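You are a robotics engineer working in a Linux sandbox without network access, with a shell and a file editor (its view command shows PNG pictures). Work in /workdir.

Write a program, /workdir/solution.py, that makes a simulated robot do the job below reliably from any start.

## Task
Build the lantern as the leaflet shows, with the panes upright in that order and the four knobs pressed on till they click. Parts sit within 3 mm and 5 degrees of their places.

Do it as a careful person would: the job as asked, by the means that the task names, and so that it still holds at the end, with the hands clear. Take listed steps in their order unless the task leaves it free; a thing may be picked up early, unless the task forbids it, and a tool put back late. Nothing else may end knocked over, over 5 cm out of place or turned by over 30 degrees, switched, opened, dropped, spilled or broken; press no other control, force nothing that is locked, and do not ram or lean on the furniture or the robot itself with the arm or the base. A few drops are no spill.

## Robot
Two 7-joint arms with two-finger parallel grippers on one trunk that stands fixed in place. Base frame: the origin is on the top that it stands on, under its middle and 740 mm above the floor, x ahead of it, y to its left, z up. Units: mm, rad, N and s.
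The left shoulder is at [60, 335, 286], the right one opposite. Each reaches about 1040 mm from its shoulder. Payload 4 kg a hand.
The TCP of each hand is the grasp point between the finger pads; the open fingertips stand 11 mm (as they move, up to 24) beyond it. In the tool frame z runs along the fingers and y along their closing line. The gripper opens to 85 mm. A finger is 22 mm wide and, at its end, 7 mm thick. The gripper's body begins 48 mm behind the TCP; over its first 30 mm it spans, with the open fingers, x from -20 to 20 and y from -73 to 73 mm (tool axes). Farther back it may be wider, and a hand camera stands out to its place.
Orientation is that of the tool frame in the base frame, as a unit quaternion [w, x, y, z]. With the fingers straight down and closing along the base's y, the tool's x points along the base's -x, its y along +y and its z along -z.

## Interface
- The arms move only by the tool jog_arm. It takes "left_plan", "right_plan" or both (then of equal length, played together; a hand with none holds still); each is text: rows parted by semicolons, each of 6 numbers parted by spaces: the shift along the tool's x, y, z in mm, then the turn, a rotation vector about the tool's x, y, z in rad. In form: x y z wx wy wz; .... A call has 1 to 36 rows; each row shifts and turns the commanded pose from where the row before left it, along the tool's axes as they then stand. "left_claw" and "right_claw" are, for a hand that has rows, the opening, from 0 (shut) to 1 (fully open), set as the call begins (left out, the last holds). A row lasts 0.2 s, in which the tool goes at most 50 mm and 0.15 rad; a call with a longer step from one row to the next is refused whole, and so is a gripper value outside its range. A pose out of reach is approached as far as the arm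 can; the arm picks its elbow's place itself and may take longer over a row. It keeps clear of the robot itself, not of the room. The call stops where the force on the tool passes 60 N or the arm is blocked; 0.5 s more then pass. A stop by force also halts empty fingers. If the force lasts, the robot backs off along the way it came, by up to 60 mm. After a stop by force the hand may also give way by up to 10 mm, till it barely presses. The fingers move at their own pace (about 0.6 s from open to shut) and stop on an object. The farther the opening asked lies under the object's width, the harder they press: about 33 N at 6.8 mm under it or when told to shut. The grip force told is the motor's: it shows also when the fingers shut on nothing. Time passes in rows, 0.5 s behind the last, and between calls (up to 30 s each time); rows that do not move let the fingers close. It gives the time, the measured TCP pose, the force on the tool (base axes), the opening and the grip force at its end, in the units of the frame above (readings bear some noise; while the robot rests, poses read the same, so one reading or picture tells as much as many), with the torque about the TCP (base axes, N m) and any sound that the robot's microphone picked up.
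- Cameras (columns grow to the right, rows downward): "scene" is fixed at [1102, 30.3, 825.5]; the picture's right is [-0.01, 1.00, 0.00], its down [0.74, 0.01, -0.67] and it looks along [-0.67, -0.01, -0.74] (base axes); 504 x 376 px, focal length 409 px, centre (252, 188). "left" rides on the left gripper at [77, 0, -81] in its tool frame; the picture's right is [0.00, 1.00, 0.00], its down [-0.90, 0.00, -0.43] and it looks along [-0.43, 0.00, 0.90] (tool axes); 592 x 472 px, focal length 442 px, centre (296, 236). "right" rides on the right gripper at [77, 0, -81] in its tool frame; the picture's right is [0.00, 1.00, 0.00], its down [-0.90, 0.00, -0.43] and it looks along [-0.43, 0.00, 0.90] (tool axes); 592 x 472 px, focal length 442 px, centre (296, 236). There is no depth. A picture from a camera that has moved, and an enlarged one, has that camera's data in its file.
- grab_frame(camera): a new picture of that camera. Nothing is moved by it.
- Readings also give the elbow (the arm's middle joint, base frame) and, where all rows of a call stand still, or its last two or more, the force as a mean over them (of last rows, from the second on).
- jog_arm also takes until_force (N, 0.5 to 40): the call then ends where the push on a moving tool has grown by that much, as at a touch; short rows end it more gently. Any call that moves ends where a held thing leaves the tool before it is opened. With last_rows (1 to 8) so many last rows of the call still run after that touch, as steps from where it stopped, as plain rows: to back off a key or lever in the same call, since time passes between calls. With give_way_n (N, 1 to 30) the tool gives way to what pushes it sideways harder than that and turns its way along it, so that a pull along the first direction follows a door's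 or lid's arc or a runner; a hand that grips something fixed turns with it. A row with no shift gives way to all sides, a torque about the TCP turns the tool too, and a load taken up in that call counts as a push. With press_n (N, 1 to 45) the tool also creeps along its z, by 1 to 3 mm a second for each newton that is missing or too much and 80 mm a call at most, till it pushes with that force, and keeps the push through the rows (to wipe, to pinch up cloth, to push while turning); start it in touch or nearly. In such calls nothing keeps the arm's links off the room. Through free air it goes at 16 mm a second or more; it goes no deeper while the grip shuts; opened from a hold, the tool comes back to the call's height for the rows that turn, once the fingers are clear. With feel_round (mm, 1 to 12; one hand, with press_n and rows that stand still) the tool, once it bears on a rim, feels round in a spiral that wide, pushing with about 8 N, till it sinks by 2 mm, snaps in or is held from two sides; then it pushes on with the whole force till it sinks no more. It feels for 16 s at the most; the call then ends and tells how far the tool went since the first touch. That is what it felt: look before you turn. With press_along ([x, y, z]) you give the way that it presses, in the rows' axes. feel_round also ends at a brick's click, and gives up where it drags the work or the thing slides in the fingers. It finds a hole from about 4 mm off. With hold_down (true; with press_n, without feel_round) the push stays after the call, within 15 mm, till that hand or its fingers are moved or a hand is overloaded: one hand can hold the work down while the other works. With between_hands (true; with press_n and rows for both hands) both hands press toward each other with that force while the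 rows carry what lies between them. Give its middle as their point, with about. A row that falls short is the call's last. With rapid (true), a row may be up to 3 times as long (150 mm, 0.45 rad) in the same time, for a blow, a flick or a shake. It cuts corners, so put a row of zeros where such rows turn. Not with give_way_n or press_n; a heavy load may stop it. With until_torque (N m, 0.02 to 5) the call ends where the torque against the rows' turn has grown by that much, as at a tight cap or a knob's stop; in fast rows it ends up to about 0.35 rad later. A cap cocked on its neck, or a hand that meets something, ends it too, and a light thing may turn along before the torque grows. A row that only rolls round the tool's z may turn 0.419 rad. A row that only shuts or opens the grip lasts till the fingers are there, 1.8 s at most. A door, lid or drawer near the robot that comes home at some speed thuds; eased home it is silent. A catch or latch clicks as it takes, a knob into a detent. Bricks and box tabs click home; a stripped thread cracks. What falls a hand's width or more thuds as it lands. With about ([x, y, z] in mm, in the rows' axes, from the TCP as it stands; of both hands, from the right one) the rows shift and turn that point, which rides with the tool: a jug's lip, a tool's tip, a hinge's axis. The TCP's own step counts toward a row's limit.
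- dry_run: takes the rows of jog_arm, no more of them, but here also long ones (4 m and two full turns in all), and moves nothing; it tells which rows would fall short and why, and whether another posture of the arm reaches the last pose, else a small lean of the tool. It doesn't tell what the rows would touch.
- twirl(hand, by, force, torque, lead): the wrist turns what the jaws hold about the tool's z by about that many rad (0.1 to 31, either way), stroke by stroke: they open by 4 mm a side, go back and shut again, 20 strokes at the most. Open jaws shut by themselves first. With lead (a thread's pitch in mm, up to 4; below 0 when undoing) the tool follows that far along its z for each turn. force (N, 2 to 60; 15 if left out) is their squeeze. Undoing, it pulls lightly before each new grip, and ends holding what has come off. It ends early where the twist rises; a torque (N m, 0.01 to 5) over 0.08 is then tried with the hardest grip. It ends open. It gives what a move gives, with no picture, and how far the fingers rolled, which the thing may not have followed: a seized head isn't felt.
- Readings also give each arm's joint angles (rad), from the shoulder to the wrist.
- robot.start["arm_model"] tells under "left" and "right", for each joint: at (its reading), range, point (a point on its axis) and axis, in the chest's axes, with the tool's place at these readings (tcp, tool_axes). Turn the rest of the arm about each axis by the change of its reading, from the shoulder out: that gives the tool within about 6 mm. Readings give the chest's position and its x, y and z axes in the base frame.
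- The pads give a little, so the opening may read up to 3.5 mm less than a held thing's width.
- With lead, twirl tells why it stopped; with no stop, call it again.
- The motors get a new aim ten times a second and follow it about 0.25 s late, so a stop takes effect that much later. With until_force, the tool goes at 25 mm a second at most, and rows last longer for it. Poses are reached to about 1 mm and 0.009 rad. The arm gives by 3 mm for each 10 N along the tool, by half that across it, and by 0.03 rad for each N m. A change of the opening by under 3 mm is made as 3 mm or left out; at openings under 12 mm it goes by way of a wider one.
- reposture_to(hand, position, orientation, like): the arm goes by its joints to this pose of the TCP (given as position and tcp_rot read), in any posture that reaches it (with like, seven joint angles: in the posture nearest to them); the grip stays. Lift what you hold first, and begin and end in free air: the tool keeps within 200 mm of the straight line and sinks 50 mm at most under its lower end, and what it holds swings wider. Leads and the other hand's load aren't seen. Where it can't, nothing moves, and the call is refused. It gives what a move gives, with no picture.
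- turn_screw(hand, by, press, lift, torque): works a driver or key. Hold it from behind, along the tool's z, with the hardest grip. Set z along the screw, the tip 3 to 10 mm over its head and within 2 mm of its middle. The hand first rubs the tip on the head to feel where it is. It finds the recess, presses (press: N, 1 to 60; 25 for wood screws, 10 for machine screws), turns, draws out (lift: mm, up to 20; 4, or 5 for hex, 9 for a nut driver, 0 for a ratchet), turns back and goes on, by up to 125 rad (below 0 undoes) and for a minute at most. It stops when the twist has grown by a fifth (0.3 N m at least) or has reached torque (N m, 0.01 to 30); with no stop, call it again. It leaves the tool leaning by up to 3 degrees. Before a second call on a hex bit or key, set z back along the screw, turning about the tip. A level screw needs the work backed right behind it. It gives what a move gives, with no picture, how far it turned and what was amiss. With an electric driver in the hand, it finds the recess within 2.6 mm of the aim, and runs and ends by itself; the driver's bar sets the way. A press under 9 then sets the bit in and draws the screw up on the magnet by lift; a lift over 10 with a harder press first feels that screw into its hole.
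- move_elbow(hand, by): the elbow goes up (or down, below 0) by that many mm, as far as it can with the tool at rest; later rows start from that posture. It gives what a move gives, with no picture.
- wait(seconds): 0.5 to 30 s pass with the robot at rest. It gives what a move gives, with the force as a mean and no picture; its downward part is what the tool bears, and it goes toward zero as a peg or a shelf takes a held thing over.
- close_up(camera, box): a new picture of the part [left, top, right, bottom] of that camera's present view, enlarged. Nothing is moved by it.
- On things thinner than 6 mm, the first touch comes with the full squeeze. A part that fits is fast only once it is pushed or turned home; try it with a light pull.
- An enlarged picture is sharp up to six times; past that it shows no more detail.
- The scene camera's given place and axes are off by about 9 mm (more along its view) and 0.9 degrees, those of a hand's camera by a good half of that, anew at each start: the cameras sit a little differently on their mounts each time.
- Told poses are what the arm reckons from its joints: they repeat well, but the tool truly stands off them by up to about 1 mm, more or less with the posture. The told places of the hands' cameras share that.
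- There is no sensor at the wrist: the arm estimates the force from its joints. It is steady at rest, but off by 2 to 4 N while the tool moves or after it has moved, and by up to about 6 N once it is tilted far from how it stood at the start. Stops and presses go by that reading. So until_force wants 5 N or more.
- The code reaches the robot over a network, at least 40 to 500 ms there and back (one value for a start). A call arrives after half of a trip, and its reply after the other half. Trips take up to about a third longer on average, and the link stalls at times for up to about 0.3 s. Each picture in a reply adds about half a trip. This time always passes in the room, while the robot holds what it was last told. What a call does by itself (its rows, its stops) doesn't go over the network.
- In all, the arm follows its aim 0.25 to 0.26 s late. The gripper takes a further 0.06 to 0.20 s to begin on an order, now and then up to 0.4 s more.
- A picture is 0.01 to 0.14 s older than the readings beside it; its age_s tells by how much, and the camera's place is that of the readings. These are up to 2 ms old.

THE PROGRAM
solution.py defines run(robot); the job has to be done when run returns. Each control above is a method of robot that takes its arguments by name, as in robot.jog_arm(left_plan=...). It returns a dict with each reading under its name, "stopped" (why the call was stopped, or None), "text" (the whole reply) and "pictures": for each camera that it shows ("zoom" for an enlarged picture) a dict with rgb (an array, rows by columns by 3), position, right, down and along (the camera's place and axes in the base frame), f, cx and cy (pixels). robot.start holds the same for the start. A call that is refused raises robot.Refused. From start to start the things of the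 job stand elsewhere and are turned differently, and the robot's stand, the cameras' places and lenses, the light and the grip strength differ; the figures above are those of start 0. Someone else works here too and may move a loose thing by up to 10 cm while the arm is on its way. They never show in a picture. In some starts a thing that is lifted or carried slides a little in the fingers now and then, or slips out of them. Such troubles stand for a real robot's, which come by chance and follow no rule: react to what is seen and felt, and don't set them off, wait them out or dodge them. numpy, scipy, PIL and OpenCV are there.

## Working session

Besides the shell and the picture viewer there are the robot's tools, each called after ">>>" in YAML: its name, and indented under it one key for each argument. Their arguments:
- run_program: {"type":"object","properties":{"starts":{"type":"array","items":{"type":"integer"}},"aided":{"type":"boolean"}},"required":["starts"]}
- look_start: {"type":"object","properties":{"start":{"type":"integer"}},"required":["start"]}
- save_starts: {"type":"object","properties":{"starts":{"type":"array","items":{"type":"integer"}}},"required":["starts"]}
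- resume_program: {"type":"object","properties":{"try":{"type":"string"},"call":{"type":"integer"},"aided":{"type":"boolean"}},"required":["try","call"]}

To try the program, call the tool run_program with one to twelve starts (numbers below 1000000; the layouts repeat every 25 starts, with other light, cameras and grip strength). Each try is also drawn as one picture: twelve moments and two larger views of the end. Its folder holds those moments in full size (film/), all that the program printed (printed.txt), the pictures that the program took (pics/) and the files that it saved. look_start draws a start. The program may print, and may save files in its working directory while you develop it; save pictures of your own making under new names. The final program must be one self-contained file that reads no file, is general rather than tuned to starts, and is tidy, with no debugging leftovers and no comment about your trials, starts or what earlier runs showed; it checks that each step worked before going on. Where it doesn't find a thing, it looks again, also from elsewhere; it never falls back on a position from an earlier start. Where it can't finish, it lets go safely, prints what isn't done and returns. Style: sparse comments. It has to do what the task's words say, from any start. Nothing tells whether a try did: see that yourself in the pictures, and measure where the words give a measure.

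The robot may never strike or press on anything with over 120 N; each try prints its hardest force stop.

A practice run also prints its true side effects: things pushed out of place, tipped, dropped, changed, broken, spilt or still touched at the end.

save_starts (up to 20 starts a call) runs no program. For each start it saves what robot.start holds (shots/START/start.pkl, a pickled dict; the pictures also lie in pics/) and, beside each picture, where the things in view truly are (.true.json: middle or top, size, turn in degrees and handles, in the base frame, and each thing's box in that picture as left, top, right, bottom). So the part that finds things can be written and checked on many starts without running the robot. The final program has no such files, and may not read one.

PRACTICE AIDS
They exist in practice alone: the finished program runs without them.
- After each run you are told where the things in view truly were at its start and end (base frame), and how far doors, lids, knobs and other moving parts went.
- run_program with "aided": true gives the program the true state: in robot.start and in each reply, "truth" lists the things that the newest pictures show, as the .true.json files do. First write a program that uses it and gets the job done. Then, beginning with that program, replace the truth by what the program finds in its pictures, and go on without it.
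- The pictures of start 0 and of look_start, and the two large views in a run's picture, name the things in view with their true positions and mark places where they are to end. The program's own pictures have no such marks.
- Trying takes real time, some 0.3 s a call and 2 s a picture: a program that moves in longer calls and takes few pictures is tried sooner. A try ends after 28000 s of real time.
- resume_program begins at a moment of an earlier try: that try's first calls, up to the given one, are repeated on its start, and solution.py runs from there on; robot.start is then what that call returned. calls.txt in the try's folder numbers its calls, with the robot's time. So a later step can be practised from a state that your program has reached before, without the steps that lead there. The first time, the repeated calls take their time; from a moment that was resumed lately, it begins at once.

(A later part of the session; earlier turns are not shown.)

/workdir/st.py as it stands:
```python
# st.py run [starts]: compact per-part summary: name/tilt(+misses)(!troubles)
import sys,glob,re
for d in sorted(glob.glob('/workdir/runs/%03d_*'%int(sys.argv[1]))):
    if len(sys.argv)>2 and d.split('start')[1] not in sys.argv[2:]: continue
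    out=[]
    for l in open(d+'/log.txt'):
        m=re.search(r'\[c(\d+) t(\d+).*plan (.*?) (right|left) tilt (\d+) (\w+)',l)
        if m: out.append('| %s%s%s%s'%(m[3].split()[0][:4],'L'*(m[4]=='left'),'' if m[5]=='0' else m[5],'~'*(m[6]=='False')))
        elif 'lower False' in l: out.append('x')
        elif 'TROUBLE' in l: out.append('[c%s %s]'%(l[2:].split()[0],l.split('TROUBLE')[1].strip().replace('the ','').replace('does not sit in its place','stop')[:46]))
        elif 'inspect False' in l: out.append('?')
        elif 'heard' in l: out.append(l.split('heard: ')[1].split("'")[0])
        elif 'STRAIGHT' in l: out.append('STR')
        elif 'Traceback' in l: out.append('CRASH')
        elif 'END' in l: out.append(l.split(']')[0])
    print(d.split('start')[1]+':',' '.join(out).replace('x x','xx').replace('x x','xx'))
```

>>> run_program:
  starts: [171,173,174,175,176,177,178,179,180,181,182,183]

```text
start 171: the program ran to its end; ended at 821 s after 548 calls; force stops 0; side effects: none; picture: runs/034_start171/film.png
truly, at the start (base frame, mm): lantern base middle [407.0, 101.0, 10.0], turned 39.0 degrees; battery tealight middle [317.0, -101.0, 34.0], turned -109.0 degrees; lantern post middle [146.0, -115.0, 69.0], turned 45.0 degrees; lantern post middle [183.0, -78.0, 69.0], turned 45.0 degrees; lantern post middle [220.0, -42.0, 69.0], turned 45.0 degrees; lantern post middle [257.0, -5.0, 69.0], turned 45.0 degrees; blossom pane middle [542.0, 208.0, 59.0], turned 37.0 degrees; sun pane middle [612.0, 115.0, 59.0], turned 37.0 degrees; leaf pane middle [508.0, 254.0, 59.0], turned 37.0 degrees; snowflake pane middle [577.0, 161.0, 59.0], turned 37.0 degrees; lantern frame middle [754.0, 239.0, 14.0], turned 112.0 degrees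; lantern knob middle [260.0, -127.0, 27.0], turned 26.0 degrees; lantern knob middle [278.0, -275.0, 11.0], turned 164.0 degrees; lantern knob middle [278.0, -183.0, 27.0], turned 3.0 degrees; lantern knob middle [325.0, -250.0, 11.0], turned -165.0 degrees; lantern leaflet middle [221.0, 215.0, 133.0], turned 40.0 degrees
truly, at the end (base frame, mm): lantern base middle [407.0, 101.0, 10.0], turned 39.0 degrees; lantern post middle [414.0, 161.0, 73.0], turned -141.0 degrees; lantern post middle [348.0, 108.0, 73.0], turned -51.0 degrees; lantern post middle [467.0, 95.0, 73.0], turned 130.0 degrees; lantern post middle [401.0, 42.0, 73.0], turned 39.0 degrees; blossom pane middle [434.0, 69.0, 70.0], turned 39.0 degrees; sun pane middle [440.0, 128.0, 70.0], turned 129.0 degrees; leaf pane middle [381.0, 135.0, 70.0], turned 39.0 degrees; snowflake pane middle [375.0, 75.0, 70.0], turned 129.0 degrees; lantern frame middle [408.0, 102.0, 125.0], turned 39.0 degrees; lantern knob middle [348.0, 108.0, 141.0], turned 39.0 degrees; lantern knob middle [402.0, 42.0, 141.0], turned -109.0 degrees; lantern knob middle [414.0, 161.0, 141.0], turned 27.0 degrees; lantern knob middle [467.0, 95.0, 141.0], turned -105.0 degrees
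The lantern is built.

start 173: the program ran to its end; ended at 899 s after 554 calls; force stops 0; side effects: none; picture: runs/034_start173/film.png
truly, at the start (base frame, mm): lantern base middle [420.0, -32.0, 10.0], turned 43.0 degrees; battery tealight middle [317.0, -154.0, 34.0], turned -103.0 degrees; lantern post middle [142.0, -170.0, 69.0], turned 44.0 degrees; lantern post middle [179.0, -134.0, 69.0], turned 44.0 degrees; lantern post middle [216.0, -98.0, 69.0], turned 44.0 degrees; lantern post middle [253.0, -62.0, 69.0], turned 44.0 degrees; blossom pane middle [539.0, 137.0, 59.0], turned 38.0 degrees; sun pane middle [611.0, 46.0, 59.0], turned 38.0 degrees; leaf pane middle [503.0, 182.0, 59.0], turned 38.0 degrees; snowflake pane middle [575.0, 91.0, 59.0], turned 38.0 degrees; lantern frame middle [732.0, 169.0, 14.0], turned -108.0 degrees; lantern knob middle [152.0, -337.0, 9.0], turned -41.0 degrees; lantern knob middle [284.0, -280.0, 27.0], turned -1.0 degrees; lantern knob middle [344.0, -301.0, 11.0], turned 14.0 degrees; lantern leaflet middle [249.0, 162.0, 133.0], turned 45.0 degrees; lantern pane board middle [615.0, 162.0, 13.0], turned 38.0 degrees
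truly, at the end (base frame, mm): lantern base middle [420.0, -31.0, 10.0], turned 43.0 degrees; lantern post middle [422.0, 28.0, 73.0], turned -137.0 degrees; lantern post middle [480.0, -34.0, 73.0], turned 132.0 degrees; lantern post middle [361.0, -29.0, 73.0], turned -47.0 degrees; lantern post middle [418.0, -91.0, 73.0], turned 43.0 degrees; blossom pane middle [391.0, -1.0, 70.0], turned 43.0 degrees; sun pane middle [389.0, -60.0, 70.0], turned -47.0 degrees; leaf pane middle [449.0, -62.0, 70.0], turned 43.0 degrees; snowflake pane middle [451.0, -3.0, 70.0], turned -47.0 degrees; lantern frame middle [421.0, -32.0, 125.0], turned 133.0 degrees; lantern knob middle [361.0, -29.0, 141.0], turned -152.0 degrees; lantern knob middle [418.0, -91.0, 141.0], turned 21.0 degrees; lantern knob middle [422.0, 28.0, 141.0], turned 47.0 degrees; lantern knob middle [480.0, -34.0, 141.0], turned 51.0 degrees
The lantern is built.

start 174: the program ran to its end; ended at 876 s after 560 calls; force stops 0; side effects: none; picture: runs/034_start174/film.png
truly, at the start (base frame, mm): lantern base middle [485.0, -166.0, 10.0], turned 7.0 degrees; battery tealight middle [343.0, -306.0, 34.0], turned 13.0 degrees; lantern post middle [172.0, -135.0, 69.0], turned 0.0 degrees; lantern post middle [224.0, -135.0, 69.0], turned 0.0 degrees; lantern post middle [276.0, -135.0, 69.0], turned 0.0 degrees; lantern post middle [328.0, -135.0, 69.0], turned 0.0 degrees; blossom pane middle [701.0, -185.0, 59.0], turned 8.0 degrees; sun pane middle [717.0, -300.0, 59.0], turned 8.0 degrees; leaf pane middle [692.0, -128.0, 59.0], turned 8.0 degrees; snowflake pane middle [709.0, -242.0, 59.0], turned 8.0 degrees; lantern frame middle [866.0, -177.0, 14.0], turned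 -73.0 degrees; lantern knob middle [81.0, -204.0, 11.0], turned -31.0 degrees; lantern knob middle [163.0, -266.0, 27.0], turned -22.0 degrees; lantern knob middle [257.0, -341.0, 11.0], turned -158.0 degrees; lantern knob middle [178.0, -388.0, 9.0], turned -26.0 degrees; lantern leaflet middle [500.0, 50.0, 133.0], turned 0.0 degrees
truly, at the end (base frame, mm): lantern base middle [485.0, -166.0, 10.0], turned 7.0 degrees; lantern post middle [522.0, -119.0, 73.0], turned -173.0 degrees; lantern post middle [439.0, -129.0, 73.0], turned -83.0 degrees; lantern post middle [532.0, -203.0, 73.0], turned 97.0 degrees; lantern post middle [449.0, -213.0, 73.0], turned 7.0 degrees; blossom pane middle [490.0, -207.0, 70.0], turned 7.0 degrees; sun pane middle [527.0, -161.0, 70.0], turned 97.0 degrees; leaf pane middle [481.0, -124.0, 70.0], turned 7.0 degrees; snowflake pane middle [444.0, -171.0, 70.0], turned 96.0 degrees; lantern frame middle [486.0, -166.0, 125.0], turned -83.0 degrees; lantern knob middle [532.0, -203.0, 141.0], turned -65.0 degrees; lantern knob middle [522.0, -119.0, 141.0], turned 25.0 degrees; lantern knob middle [448.0, -213.0, 141.0], turned 139.0 degrees; lantern knob middle [439.0, -129.0, 141.0], turned 31.0 degrees
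The lantern is built.

start 175: the program ran to its end; ended at 836 s after 558 calls; force stops 0; side effects: none; picture: runs/034_start175/film.png
truly, at the start (base frame, mm): lantern base middle [420.0, 23.0, 10.0], turned 78.0 degrees; battery tealight middle [311.0, -202.0, 34.0], turned 131.0 degrees; lantern post middle [146.0, -186.0, 69.0], turned 45.0 degrees; lantern post middle [183.0, -149.0, 69.0], turned 45.0 degrees; lantern post middle [220.0, -112.0, 69.0], turned 45.0 degrees; lantern post middle [257.0, -76.0, 69.0], turned 45.0 degrees; blossom pane middle [537.0, 165.0, 59.0], turned 37.0 degrees; sun pane middle [607.0, 72.0, 59.0], turned 37.0 degrees; leaf pane middle [502.0, 211.0, 59.0], turned 37.0 degrees; snowflake pane middle [572.0, 119.0, 59.0], turned 37.0 degrees; lantern frame middle [730.0, 216.0, 14.0], turned 124.0 degrees; lantern knob middle [321.0, -307.0, 11.0], turned -20.0 degrees; lantern knob middle [237.0, -189.0, 27.0], turned -164.0 degrees; lantern knob middle [280.0, -349.0, 9.0], turned 47.0 degrees; lantern knob middle [108.0, -176.0, 27.0], turned 155.0 degrees; lantern leaflet middle [248.0, 177.0, 133.0], turned 45.0 degrees
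truly, at the end (base frame, mm): lantern base middle [420.0, 23.0, 10.0], turned 77.0 degrees; lantern post middle [389.0, 74.0, 73.0], turned -102.0 degrees; lantern post middle [471.0, 55.0, 73.0], turned 167.0 degrees; lantern post middle [370.0, -8.0, 73.0], turned -13.0 degrees; lantern post middle [452.0, -27.0, 73.0], turned 77.0 degrees; blossom pane middle [379.0, 33.0, 70.0], turned 77.0 degrees; sun pane middle [411.0, -18.0, 70.0], turned -13.0 degrees; leaf pane middle [462.0, 14.0, 70.0], turned 77.0 degrees; snowflake pane middle [430.0, 64.0, 70.0], turned -13.0 degrees; lantern frame middle [420.0, 23.0, 125.0], turned 167.0 degrees; lantern knob middle [452.0, -27.0, 141.0], turned 63.0 degrees; lantern knob middle [370.0, -8.0, 141.0], turned -157.0 degrees; lantern knob middle [471.0, 55.0, 141.0], turned 107.0 degrees; lantern knob middle [389.0, 74.0, 141.0], turned 92.0 degrees
The lantern is built.

start 176: the program ran to its end; ended at 1062 s after 552 calls; force stops 0; side effects: none; picture: runs/034_start176/film.png
truly, at the start (base frame, mm): lantern base middle [458.0, -179.0, 10.0], turned 12.0 degrees; battery tealight middle [313.0, -233.0, 34.0], turned 106.0 degrees; lantern post middle [172.0, -135.0, 69.0], turned 0.0 degrees; lantern post middle [224.0, -135.0, 69.0], turned 0.0 degrees; lantern post middle [276.0, -135.0, 69.0], turned 0.0 degrees; lantern post middle [328.0, -135.0, 69.0], turned 0.0 degrees; blossom pane middle [701.0, -181.0, 59.0], turned -5.0 degrees; sun pane middle [691.0, -297.0, 59.0], turned -5.0 degrees; leaf pane middle [707.0, -124.0, 59.0], turned -5.0 degrees; snowflake pane middle [696.0, -239.0, 59.0], turned -5.0 degrees; lantern frame middle [851.0, -214.0, 14.0],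 turned 81.0 degrees; lantern knob middle [213.0, -354.0, 11.0], turned -135.0 degrees; lantern knob middle [141.0, -252.0, 27.0], turned -143.0 degrees; lantern knob middle [259.0, -266.0, 27.0], turned -160.0 degrees; lantern leaflet middle [467.0, 53.0, 133.0], turned -3.0 degrees; lantern post board middle [250.0, -210.0, 8.0], turned 0.0 degrees
truly, at the end (base frame, mm): lantern base middle [459.0, -179.0, 10.0], turned 12.0 degrees; battery tealight middle [459.0, -179.0, 33.0], turned 111.0 degrees; lantern post middle [492.0, -129.0, 73.0], turned -168.0 degrees; lantern post middle [410.0, -146.0, 73.0], turned -78.0 degrees; lantern post middle [509.0, -211.0, 73.0], turned 102.0 degrees; lantern post middle [427.0, -228.0, 73.0], turned 12.0 degrees; blossom pane middle [468.0, -220.0, 70.0], turned 12.0 degrees; sun pane middle [500.0, -170.0, 70.0], turned 102.0 degrees; leaf pane middle [451.0, -137.0, 70.0], turned 12.0 degrees; snowflake pane middle [418.0, -187.0, 70.0], turned 102.0 degrees; lantern frame middle [459.0, -178.0, 125.0], turned 102.0 degrees; lantern knob middle [410.0, -146.0, 141.0], turned -6.0 degrees; lantern knob middle [427.0, -228.0, 141.0], turned -61.0 degrees; lantern knob middle [492.0, -129.0, 141.0], turned 158.0 degrees; lantern knob middle [509.0, -211.0, 141.0], turned -161.0 degrees
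The lantern is built.

start 177: the program ran to its end; ended at 1047 s after 632 calls; force stops 0; side effects: none; picture: runs/034_start177/film.png
truly, at the start (base frame, mm): lantern base middle [485.0, -158.0, 10.0], turned 27.0 degrees; battery tealight middle [343.0, -237.0, 34.0], turned -92.0 degrees; lantern post middle [172.0, -135.0, 69.0], turned 0.0 degrees; lantern post middle [224.0, -135.0, 69.0], turned 0.0 degrees; lantern post middle [276.0, -135.0, 69.0], turned 0.0 degrees; lantern post middle [328.0, -135.0, 69.0], turned 0.0 degrees; blossom pane middle [666.0, -180.0, 59.0], turned 3.0 degrees; sun pane middle [672.0, -296.0, 59.0], turned 3.0 degrees; leaf pane middle [664.0, -122.0, 59.0], turned 3.0 degrees; snowflake pane middle [669.0, -238.0, 59.0], turned 3.0 degrees; lantern frame middle [854.0, -296.0, 13.0], turned 74.0 degrees; lantern knob middle [136.0, -340.0, 9.0], turned 130.0 degrees; lantern knob middle [180.0, -199.0, 27.0], turned -159.0 degrees; lantern knob middle [224.0, -358.0, 11.0], turned 165.0 degrees; lantern leaflet middle [533.0, 41.0, 133.0], turned 0.0 degrees; lantern post board middle [250.0, -210.0, 8.0], turned 0.0 degrees
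truly, at the end (base frame, mm): lantern base middle [485.0, -158.0, 10.0], turned 27.0 degrees; lantern post middle [504.0, -101.0, 73.0], turned -153.0 degrees; lantern post middle [542.0, -176.0, 73.0], turned 116.0 degrees; lantern post middle [429.0, -140.0, 73.0], turned -63.0 degrees; lantern post middle [467.0, -215.0, 73.0], turned 27.0 degrees; blossom pane middle [466.0, -120.0, 70.0], turned 27.0 degrees; sun pane middle [448.0, -177.0, 70.0], turned -63.0 degrees; leaf pane middle [505.0, -195.0, 70.0], turned 27.0 degrees; snowflake pane middle [523.0, -139.0, 70.0], turned -63.0 degrees; lantern frame middle [485.0, -158.0, 125.0], turned 117.0 degrees; lantern knob middle [429.0, -140.0, 141.0], turned 114.0 degrees; lantern knob middle [504.0, -101.0, 141.0], turned -151.0 degrees; lantern knob middle [467.0, -215.0, 141.0], turned 157.0 degrees; lantern knob middle [542.0, -176.0, 141.0], turned -168.0 degrees
The lantern is built.

start 178: the program ran to its end; ended at 824 s after 561 calls; force stops 0; side effects: none; picture: runs/034_start178/film.png
truly, at the start (base frame, mm): lantern base middle [391.0, 67.0, 10.0], turned 25.0 degrees; battery tealight middle [313.0, -43.0, 34.0], turned -25.0 degrees; lantern post middle [146.0, -115.0, 69.0], turned 45.0 degrees; lantern post middle [183.0, -79.0, 69.0], turned 45.0 degrees; lantern post middle [220.0, -42.0, 69.0], turned 45.0 degrees; lantern post middle [257.0, -5.0, 69.0], turned 45.0 degrees; blossom pane middle [562.0, 213.0, 59.0], turned 54.0 degrees; sun pane middle [656.0, 144.0, 59.0], turned 54.0 degrees; leaf pane middle [516.0, 247.0, 59.0], turned 54.0 degrees; snowflake pane middle [609.0, 179.0, 59.0], turned 54.0 degrees; lantern frame middle [741.0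, 243.0, 14.0], turned 35.0 degrees; lantern knob middle [221.0, -210.0, 27.0], turned -47.0 degrees; lantern knob middle [253.0, -102.0, 27.0], turned 28.0 degrees; lantern knob middle [105.0, -215.0, 9.0], turned -60.0 degrees; lantern knob middle [346.0, -190.0, 27.0], turned -56.0 degrees; lantern leaflet middle [299.0, 303.0, 133.0], turned 48.0 degrees
truly, at the end (base frame, mm): lantern base middle [391.0, 67.0, 10.0], turned 25.0 degrees; lantern post middle [412.0, 123.0, 73.0], turned -155.0 degrees; lantern post middle [335.0, 87.0, 73.0], turned -65.0 degrees; lantern post middle [447.0, 46.0, 73.0], turned 115.0 degrees; lantern post middle [371.0, 11.0, 73.0], turned 24.0 degrees; blossom pane middle [410.0, 29.0, 70.0], turned 25.0 degrees; sun pane middle [430.0, 85.0, 70.0], turned 115.0 degrees; leaf pane middle [373.0, 105.0, 70.0], turned 25.0 degrees; snowflake pane middle [353.0, 49.0, 70.0], turned 115.0 degrees; lantern frame middle [392.0, 67.0, 125.0], turned -65.0 degrees; lantern knob middle [371.0, 11.0, 141.0], turned -36.0 degrees; lantern knob middle [447.0, 46.0, 141.0], turned 22.0 degrees; lantern knob middle [412.0, 123.0, 141.0], turned -84.0 degrees; lantern knob middle [335.0, 87.0, 141.0], turned -22.0 degrees; lantern leaflet middle [299.0, 303.0, 133.0], turned 48.0 degrees
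The lantern is built.

start 179: the program ran to its end; ended at 832 s after 535 calls; force stops 0; side effects: none; picture: runs/034_start179/film.png
truly, at the start (base frame, mm): lantern base middle [460.0, -156.0, 10.0], turned -7.0 degrees; battery tealight middle [328.0, -223.0, 34.0], turned -142.0 degrees; lantern post middle [172.0, -135.0, 69.0], turned 0.0 degrees; lantern post middle [224.0, -135.0, 69.0], turned 0.0 degrees; lantern post middle [276.0, -135.0, 69.0], turned 0.0 degrees; lantern post middle [328.0, -135.0, 69.0], turned 0.0 degrees; blossom pane middle [689.0, -186.0, 59.0], turned 10.0 degrees; sun pane middle [708.0, -301.0, 59.0], turned 10.0 degrees; leaf pane middle [680.0, -129.0, 59.0], turned 10.0 degrees; snowflake pane middle [699.0, -244.0, 59.0], turned 10.0 degrees; lantern frame middle [905.0, -196.0, 12.0], turned -32.0 degrees; lantern knob middle [173.0, -174.0, 27.0], turned 123.0 degrees; lantern knob middle [226.0, -182.0, 27.0], turned -38.0 degrees; lantern knob middle [265.0, -342.0, 11.0], turned 48.0 degrees; lantern knob middle [224.0, -308.0, 27.0], turned 20.0 degrees; lantern leaflet middle [500.0, 50.0, 133.0], turned 0.0 degrees
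truly, at the end (base frame, mm): lantern base middle [460.0, -156.0, 10.0], turned -6.0 degrees; lantern post middle [506.0, -119.0, 73.0], turned 174.0 degrees; lantern post middle [423.0, -110.0, 73.0], turned -96.0 degrees; lantern post middle [498.0, -202.0, 73.0], turned 84.0 degrees; lantern post middle [414.0, -194.0, 73.0], turned -6.0 degrees; blossom pane middle [456.0, -199.0, 70.0], turned -6.0 degrees; sun pane middle [502.0, -160.0, 70.0], turned 84.0 degrees; leaf pane middle [464.0, -115.0, 70.0], turned -6.0 degrees; snowflake pane middle [418.0, -152.0, 70.0], turned 84.0 degrees; lantern frame middle [460.0, -156.0, 125.0], turned 84.0 degrees; lantern knob middle [506.0, -119.0, 141.0], turned 98.0 degrees; lantern knob middle [414.0, -194.0, 141.0], turned -52.0 degrees; lantern knob middle [423.0, -110.0, 141.0], turned 21.0 degrees; lantern knob middle [498.0, -202.0, 141.0], turned 24.0 degrees
The lantern is built.

start 180: the program ran to its end; ended at 959 s after 579 calls; force stops 0; side effects: none; picture: runs/034_start180/film.png
truly, at the start (base frame, mm): lantern base middle [444.0, 59.0, 10.0], turned 16.0 degrees; battery tealight middle [346.0, -123.0, 34.0], turned -55.0 degrees; lantern post middle [146.0, -107.0, 69.0], turned 50.0 degrees; lantern post middle [180.0, -67.0, 69.0], turned 50.0 degrees; lantern post middle [214.0, -28.0, 69.0], turned 50.0 degrees; lantern post middle [247.0, 12.0, 69.0], turned 50.0 degrees; blossom pane middle [524.0, 190.0, 59.0], turned 46.0 degrees; sun pane middle [608.0, 110.0, 59.0], turned 46.0 degrees; leaf pane middle [482.0, 230.0, 59.0], turned 46.0 degrees; snowflake pane middle [566.0, 150.0, 59.0], turned 46.0 degrees; lantern frame middle [708.0, 264.0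, 14.0], turned 153.0 degrees; lantern knob middle [271.0, -305.0, 11.0], turned -109.0 degrees; lantern knob middle [206.0, -198.0, 27.0], turned 134.0 degrees; lantern knob middle [207.0, -106.0, 27.0], turned -73.0 degrees; lantern knob middle [286.0, -205.0, 27.0], turned 158.0 degrees; lantern leaflet middle [249.0, 253.0, 133.0], turned 45.0 degrees
truly, at the end (base frame, mm): lantern base middle [444.0, 59.0, 10.0], turned 16.0 degrees; lantern post middle [473.0, 111.0, 73.0], turned -164.0 degrees; lantern post middle [496.0, 31.0, 73.0], turned 105.0 degrees; blossom pane middle [456.0, 19.0, 70.0], turned 15.0 degrees; sun pane middle [485.0, 71.0, 70.0], turned 106.0 degrees; leaf pane middle [433.0, 100.0, 70.0], turned 16.0 degrees; snowflake pane middle [404.0, 48.0, 70.0], turned 105.0 degrees; lantern frame middle [444.0, 60.0, 125.0], turned 106.0 degrees; lantern knob middle [415.0, 8.0, 141.0], turned -70.0 degrees; lantern knob middle [393.0, 88.0, 141.0], turned 151.0 degrees; lantern knob middle [473.0, 111.0, 141.0], turned -79.0 degrees; lantern knob middle [496.0, 31.0, 141.0], turned 167.0 degrees
The lantern is built.

start 181: the program ran to its end; ended at 1138 s after 676 calls; force stops 0; side effects: none; picture: runs/034_start181/film.png
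truly, at the start (base frame, mm): lantern base middle [439.0, 55.0, 10.0], turned 22.0 degrees; battery tealight middle [362.0, -160.0, 34.0], turned -72.0 degrees; lantern post middle [146.0, -115.0, 69.0], turned 45.0 degrees; lantern post middle [183.0, -79.0, 69.0], turned 45.0 degrees; lantern post middle [220.0, -42.0, 69.0], turned 45.0 degrees; lantern post middle [257.0, -5.0, 69.0], turned 45.0 degrees; blossom pane middle [569.0, 221.0, 59.0], turned 42.0 degrees; sun pane middle [646.0, 135.0, 59.0], turned 42.0 degrees; leaf pane middle [530.0, 264.0, 59.0], turned 42.0 degrees; snowflake pane middle [607.0, 178.0, 59.0], turned 42.0 degrees; lantern frame middle [758.0, 343.0, 11.0], turned -45.0 degrees; lantern knob middle [326.0, -285.0, 9.0], turned 47.0 degrees; lantern knob middle [196.0, -155.0, 27.0], turned 134.0 degrees; lantern knob middle [216.0, -93.0, 27.0], turned 137.0 degrees; lantern pane board middle [643.0, 250.0, 13.0], turned 42.0 degrees; lantern post board middle [255.0, -113.0, 8.0], turned 45.0 degrees
truly, at the end (base frame, mm): lantern base middle [439.0, 56.0, 10.0], turned 22.0 degrees; lantern post middle [463.0, 110.0, 73.0], turned -158.0 degrees; lantern post middle [384.0, 79.0, 73.0], turned -69.0 degrees; lantern post middle [494.0, 32.0, 73.0], turned 111.0 degrees; lantern post middle [415.0, 1.0, 73.0], turned 22.0 degrees; blossom pane middle [455.0, 16.0, 70.0], turned 22.0 degrees; sun pane middle [479.0, 71.0, 70.0], turned 112.0 degrees; leaf pane middle [424.0, 95.0, 70.0], turned 22.0 degrees; snowflake pane middle [400.0, 40.0, 70.0], turned 112.0 degrees; lantern frame middle [758.0, 343.0, 11.0], turned -45.0 degrees; lantern knob middle [326.0, -285.0, 9.0], turned 47.0 degrees; lantern knob middle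 [196.0, -155.0, 27.0], turned 134.0 degrees; lantern knob middle [79.0, -123.0, 11.0], turned 48.0 degrees; lantern knob middle [215.0, -93.0, 27.0], turned 138.0 degrees
Not done: no frame was found. Still to be mounted: frame, knob, knob, knob, knob.

start 182: the program ran to its end; ended at 956 s after 558 calls; force stops 0; side effects: none; picture: runs/034_start182/film.png
truly, at the start (base frame, mm): lantern base middle [433.0, 69.0, 10.0], turned 61.0 degrees; battery tealight middle [350.0, -143.0, 34.0], turned 38.0 degrees; lantern post middle [142.0, -106.0, 69.0], turned 43.0 degrees; lantern post middle [180.0, -71.0, 69.0], turned 43.0 degrees; lantern post middle [218.0, -36.0, 69.0], turned 43.0 degrees; lantern post middle [256.0, 0.0, 69.0], turned 43.0 degrees; blossom pane middle [535.0, 197.0, 59.0], turned 45.0 degrees; sun pane middle [617.0, 116.0, 59.0], turned 45.0 degrees; leaf pane middle [493.0, 238.0, 59.0], turned 45.0 degrees; snowflake pane middle [576.0, 157.0, 59.0], turned 45.0 degrees; lantern frame middle [703.0, 267.0, 14.0], turned 121.0 degrees; lantern knob middle [198.0, -149.0, 27.0], turned -158.0 degrees; lantern knob middle [236.0, -83.0, 27.0], turned 180.0 degrees; lantern knob middle [308.0, -255.0, 11.0], turned -53.0 degrees; lantern leaflet middle [267.0, 269.0, 133.0], turned 50.0 degrees; lantern pane board middle [607.0, 231.0, 13.0], turned 45.0 degrees
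truly, at the end (base frame, mm): lantern base middle [434.0, 69.0, 10.0], turned 62.0 degrees; lantern post middle [417.0, 126.0, 73.0], turned -118.0 degrees; lantern post middle [491.0, 86.0, 73.0], turned 152.0 degrees; lantern post middle [377.0, 52.0, 73.0], turned -29.0 degrees; lantern post middle [451.0, 12.0, 73.0], turned 61.0 degrees; blossom pane middle [397.0, 89.0, 70.0], turned 61.0 degrees; sun pane middle [414.0, 32.0, 70.0], turned -29.0 degrees; leaf pane middle [471.0, 49.0, 70.0], turned 61.0 degrees; snowflake pane middle [454.0, 106.0, 70.0], turned -28.0 degrees; lantern frame middle [434.0, 69.0, 125.0], turned 152.0 degrees; lantern knob middle [491.0, 86.0, 141.0], turned -123.0 degrees; lantern knob middle [451.0, 12.0, 141.0], turned 94.0 degrees; lantern knob middle [417.0, 126.0, 141.0], turned 178.0 degrees; lantern knob middle [377.0, 52.0, 141.0], turned 20.0 degrees
The lantern is built.

start 183: the program ran to its end; ended at 1156 s after 702 calls; force stops 0; side effects: none; picture: runs/034_start183/film.png
truly, at the start (base frame, mm): lantern base middle [411.0, 3.0, 10.0], turned 43.0 degrees; battery tealight middle [328.0, -154.0, 34.0], turned -16.0 degrees; lantern post middle [146.0, -186.0, 69.0], turned 45.0 degrees; lantern post middle [183.0, -149.0, 69.0], turned 45.0 degrees; lantern post middle [220.0, -112.0, 69.0], turned 45.0 degrees; lantern post middle [257.0, -76.0, 69.0], turned 45.0 degrees; blossom pane middle [543.0, 138.0, 59.0], turned 41.0 degrees; sun pane middle [618.0, 50.0, 59.0], turned 41.0 degrees; leaf pane middle [505.0, 182.0, 59.0], turned 41.0 degrees; snowflake pane middle [581.0, 94.0, 59.0], turned 41.0 degrees; lantern frame middle [660.0, 234.0, 14.0], turned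 140.0 degrees; lantern knob middle [356.0, -267.0, 11.0], turned 169.0 degrees; lantern knob middle [281.0, -207.0, 27.0], turned 26.0 degrees; lantern knob middle [323.0, -230.0, 27.0], turned -135.0 degrees; lantern leaflet middle [296.0, 210.0, 133.0], turned 45.0 degrees; lantern post board middle [255.0, -184.0, 8.0], turned 45.0 degrees
truly, at the end (base frame, mm): lantern base middle [413.0, 3.0, 10.0], turned 43.0 degrees; lantern post middle [416.0, 62.0, 73.0], turned -137.0 degrees; lantern post middle [354.0, 6.0, 73.0], turned -48.0 degrees; lantern post middle [472.0, 1.0, 73.0], turned 133.0 degrees; lantern post middle [410.0, -56.0, 73.0], turned 43.0 degrees; blossom pane middle [442.0, -28.0, 70.0], turned 43.0 degrees; sun pane middle [444.0, 31.0, 70.0], turned 133.0 degrees; leaf pane middle [385.0, 34.0, 70.0], turned 42.0 degrees; snowflake pane middle [382.0, -26.0, 70.0], turned 133.0 degrees; lantern frame middle [413.0, 3.0, 125.0], turned 133.0 degrees; lantern knob middle [472.0, 1.0, 141.0], turned -108.0 degrees; lantern knob middle [416.0, 63.0, 141.0], turned 55.0 degrees; lantern knob middle [354.0, 6.0, 141.0], turned -105.0 degrees; lantern knob middle [410.0, -56.0, 141.0], turned -27.0 degrees
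The lantern is built.
```

```bash
cd /workdir && python3 st.py 34
```

```text
171: | teal | post | post | post | post8 | blos15 | sun7 | leaf15 | snow7 | framL | knob15 snap | knob snap | knob8 snap | knob8 snap [c548 t821 v172
173: | teal | post | post | post8 | post15 | blos | sun | leaf7 | snow | framL | knob15 snap | knob38 snap | knob snap | knob23 snap [c554 t898 v174
174: | teal | post | post | post | post8 | blos | sun | leaf | snow | fram22 | knob30 snap | knob38 snap | knob98 [c471 knob stop] | knob45 snap | knob30 snap [c560 t876 v174
175: | teal | post | post | post8 | post23 | blos7 | sun7 | leaf7 | snow7 x | framL7 | knob8 snap | knob38 snap | knob23 snap | knob15 snap [c558 t836 v175
176: | teal8 | post | post | post | post8 | blos | sun | leaf7 | snow | fram22 | knob82 [c377 knob has shifted in fingers] [c385 knob stop] | knob45 snap | knob15 snap | knob30 snap | knob30 snap [c552 t1062 v172
177: | teal | post | post | post | post8 | blos | sun | leaf | snow | fram30 [c370 base was not where it had been seen] | knob snap | knob23 snap | knob23 snap | knobL98 [c531 fingers did not get round knob] | knobL105 [c552 fingers did not get round knob] | knob120 STR [c590 knob stop] | knob30 snap [c632 t1047 v190
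178: | teal | post | post | post | post7 | blos15 | sun22 | leaf15 | snow15 | framL | knob snap | knob snap | knob15 snap | knob30 snap [c561 t824 v180
179: | teal | post | post | post | post8 | blos | sun | leaf | snow | fram45 | knob15 snap | knob30 snap STR | knob15 snap | knob23 snap [c535 t832 v172
180: | teal | post | post | post | post7 | blos7 | sun7 | leaf7 | snow7 | framL | knob15 snap | knob8 snap | knob8 snap | knob15 [c522 knob is no longer where it was seen] ? | knob snap [c579 t959 v182
181: | teal | post | post | post | post7 STR | blos15 | sun15 | leaf15 | snow15 x ? ? ? ? ? ? ? ? ? ? ? [c480 no frame was found] ? ? ? ? ? ? ? ? [c568 no frame was found] ? ? ? ? ? ? ? ? ? ? [c674 no frame was found] [c674 no frame was found] [c674 no frame was found] [c674 no frame was found] [c674 no frame was found] [c674 no frame was found] [c674 no frame was found] [c674 no frame was found] [c674 no frame was found] [c674 no frame was found] [c674 no frame was found] [c674 no frame was found] [c674 no frame was found] [c674 no frame was found] [c674 no frame was found] [c676 t1137 v214
182: | teal | post | post | post | post8 | blos7 | sun7 | leaf7 | snow7 | framL | knob15 snap | knob snap | knob8 snap | knob15 snap [c558 t956 v176
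183: | teal | post | post | post8 | post23 | blos | sun7 | leaf7 | snow | framL | knob snap | knob75 [c560 knob stop] | knob38 snap | knob snap | knob8 snap [c702 t1156 v258
```

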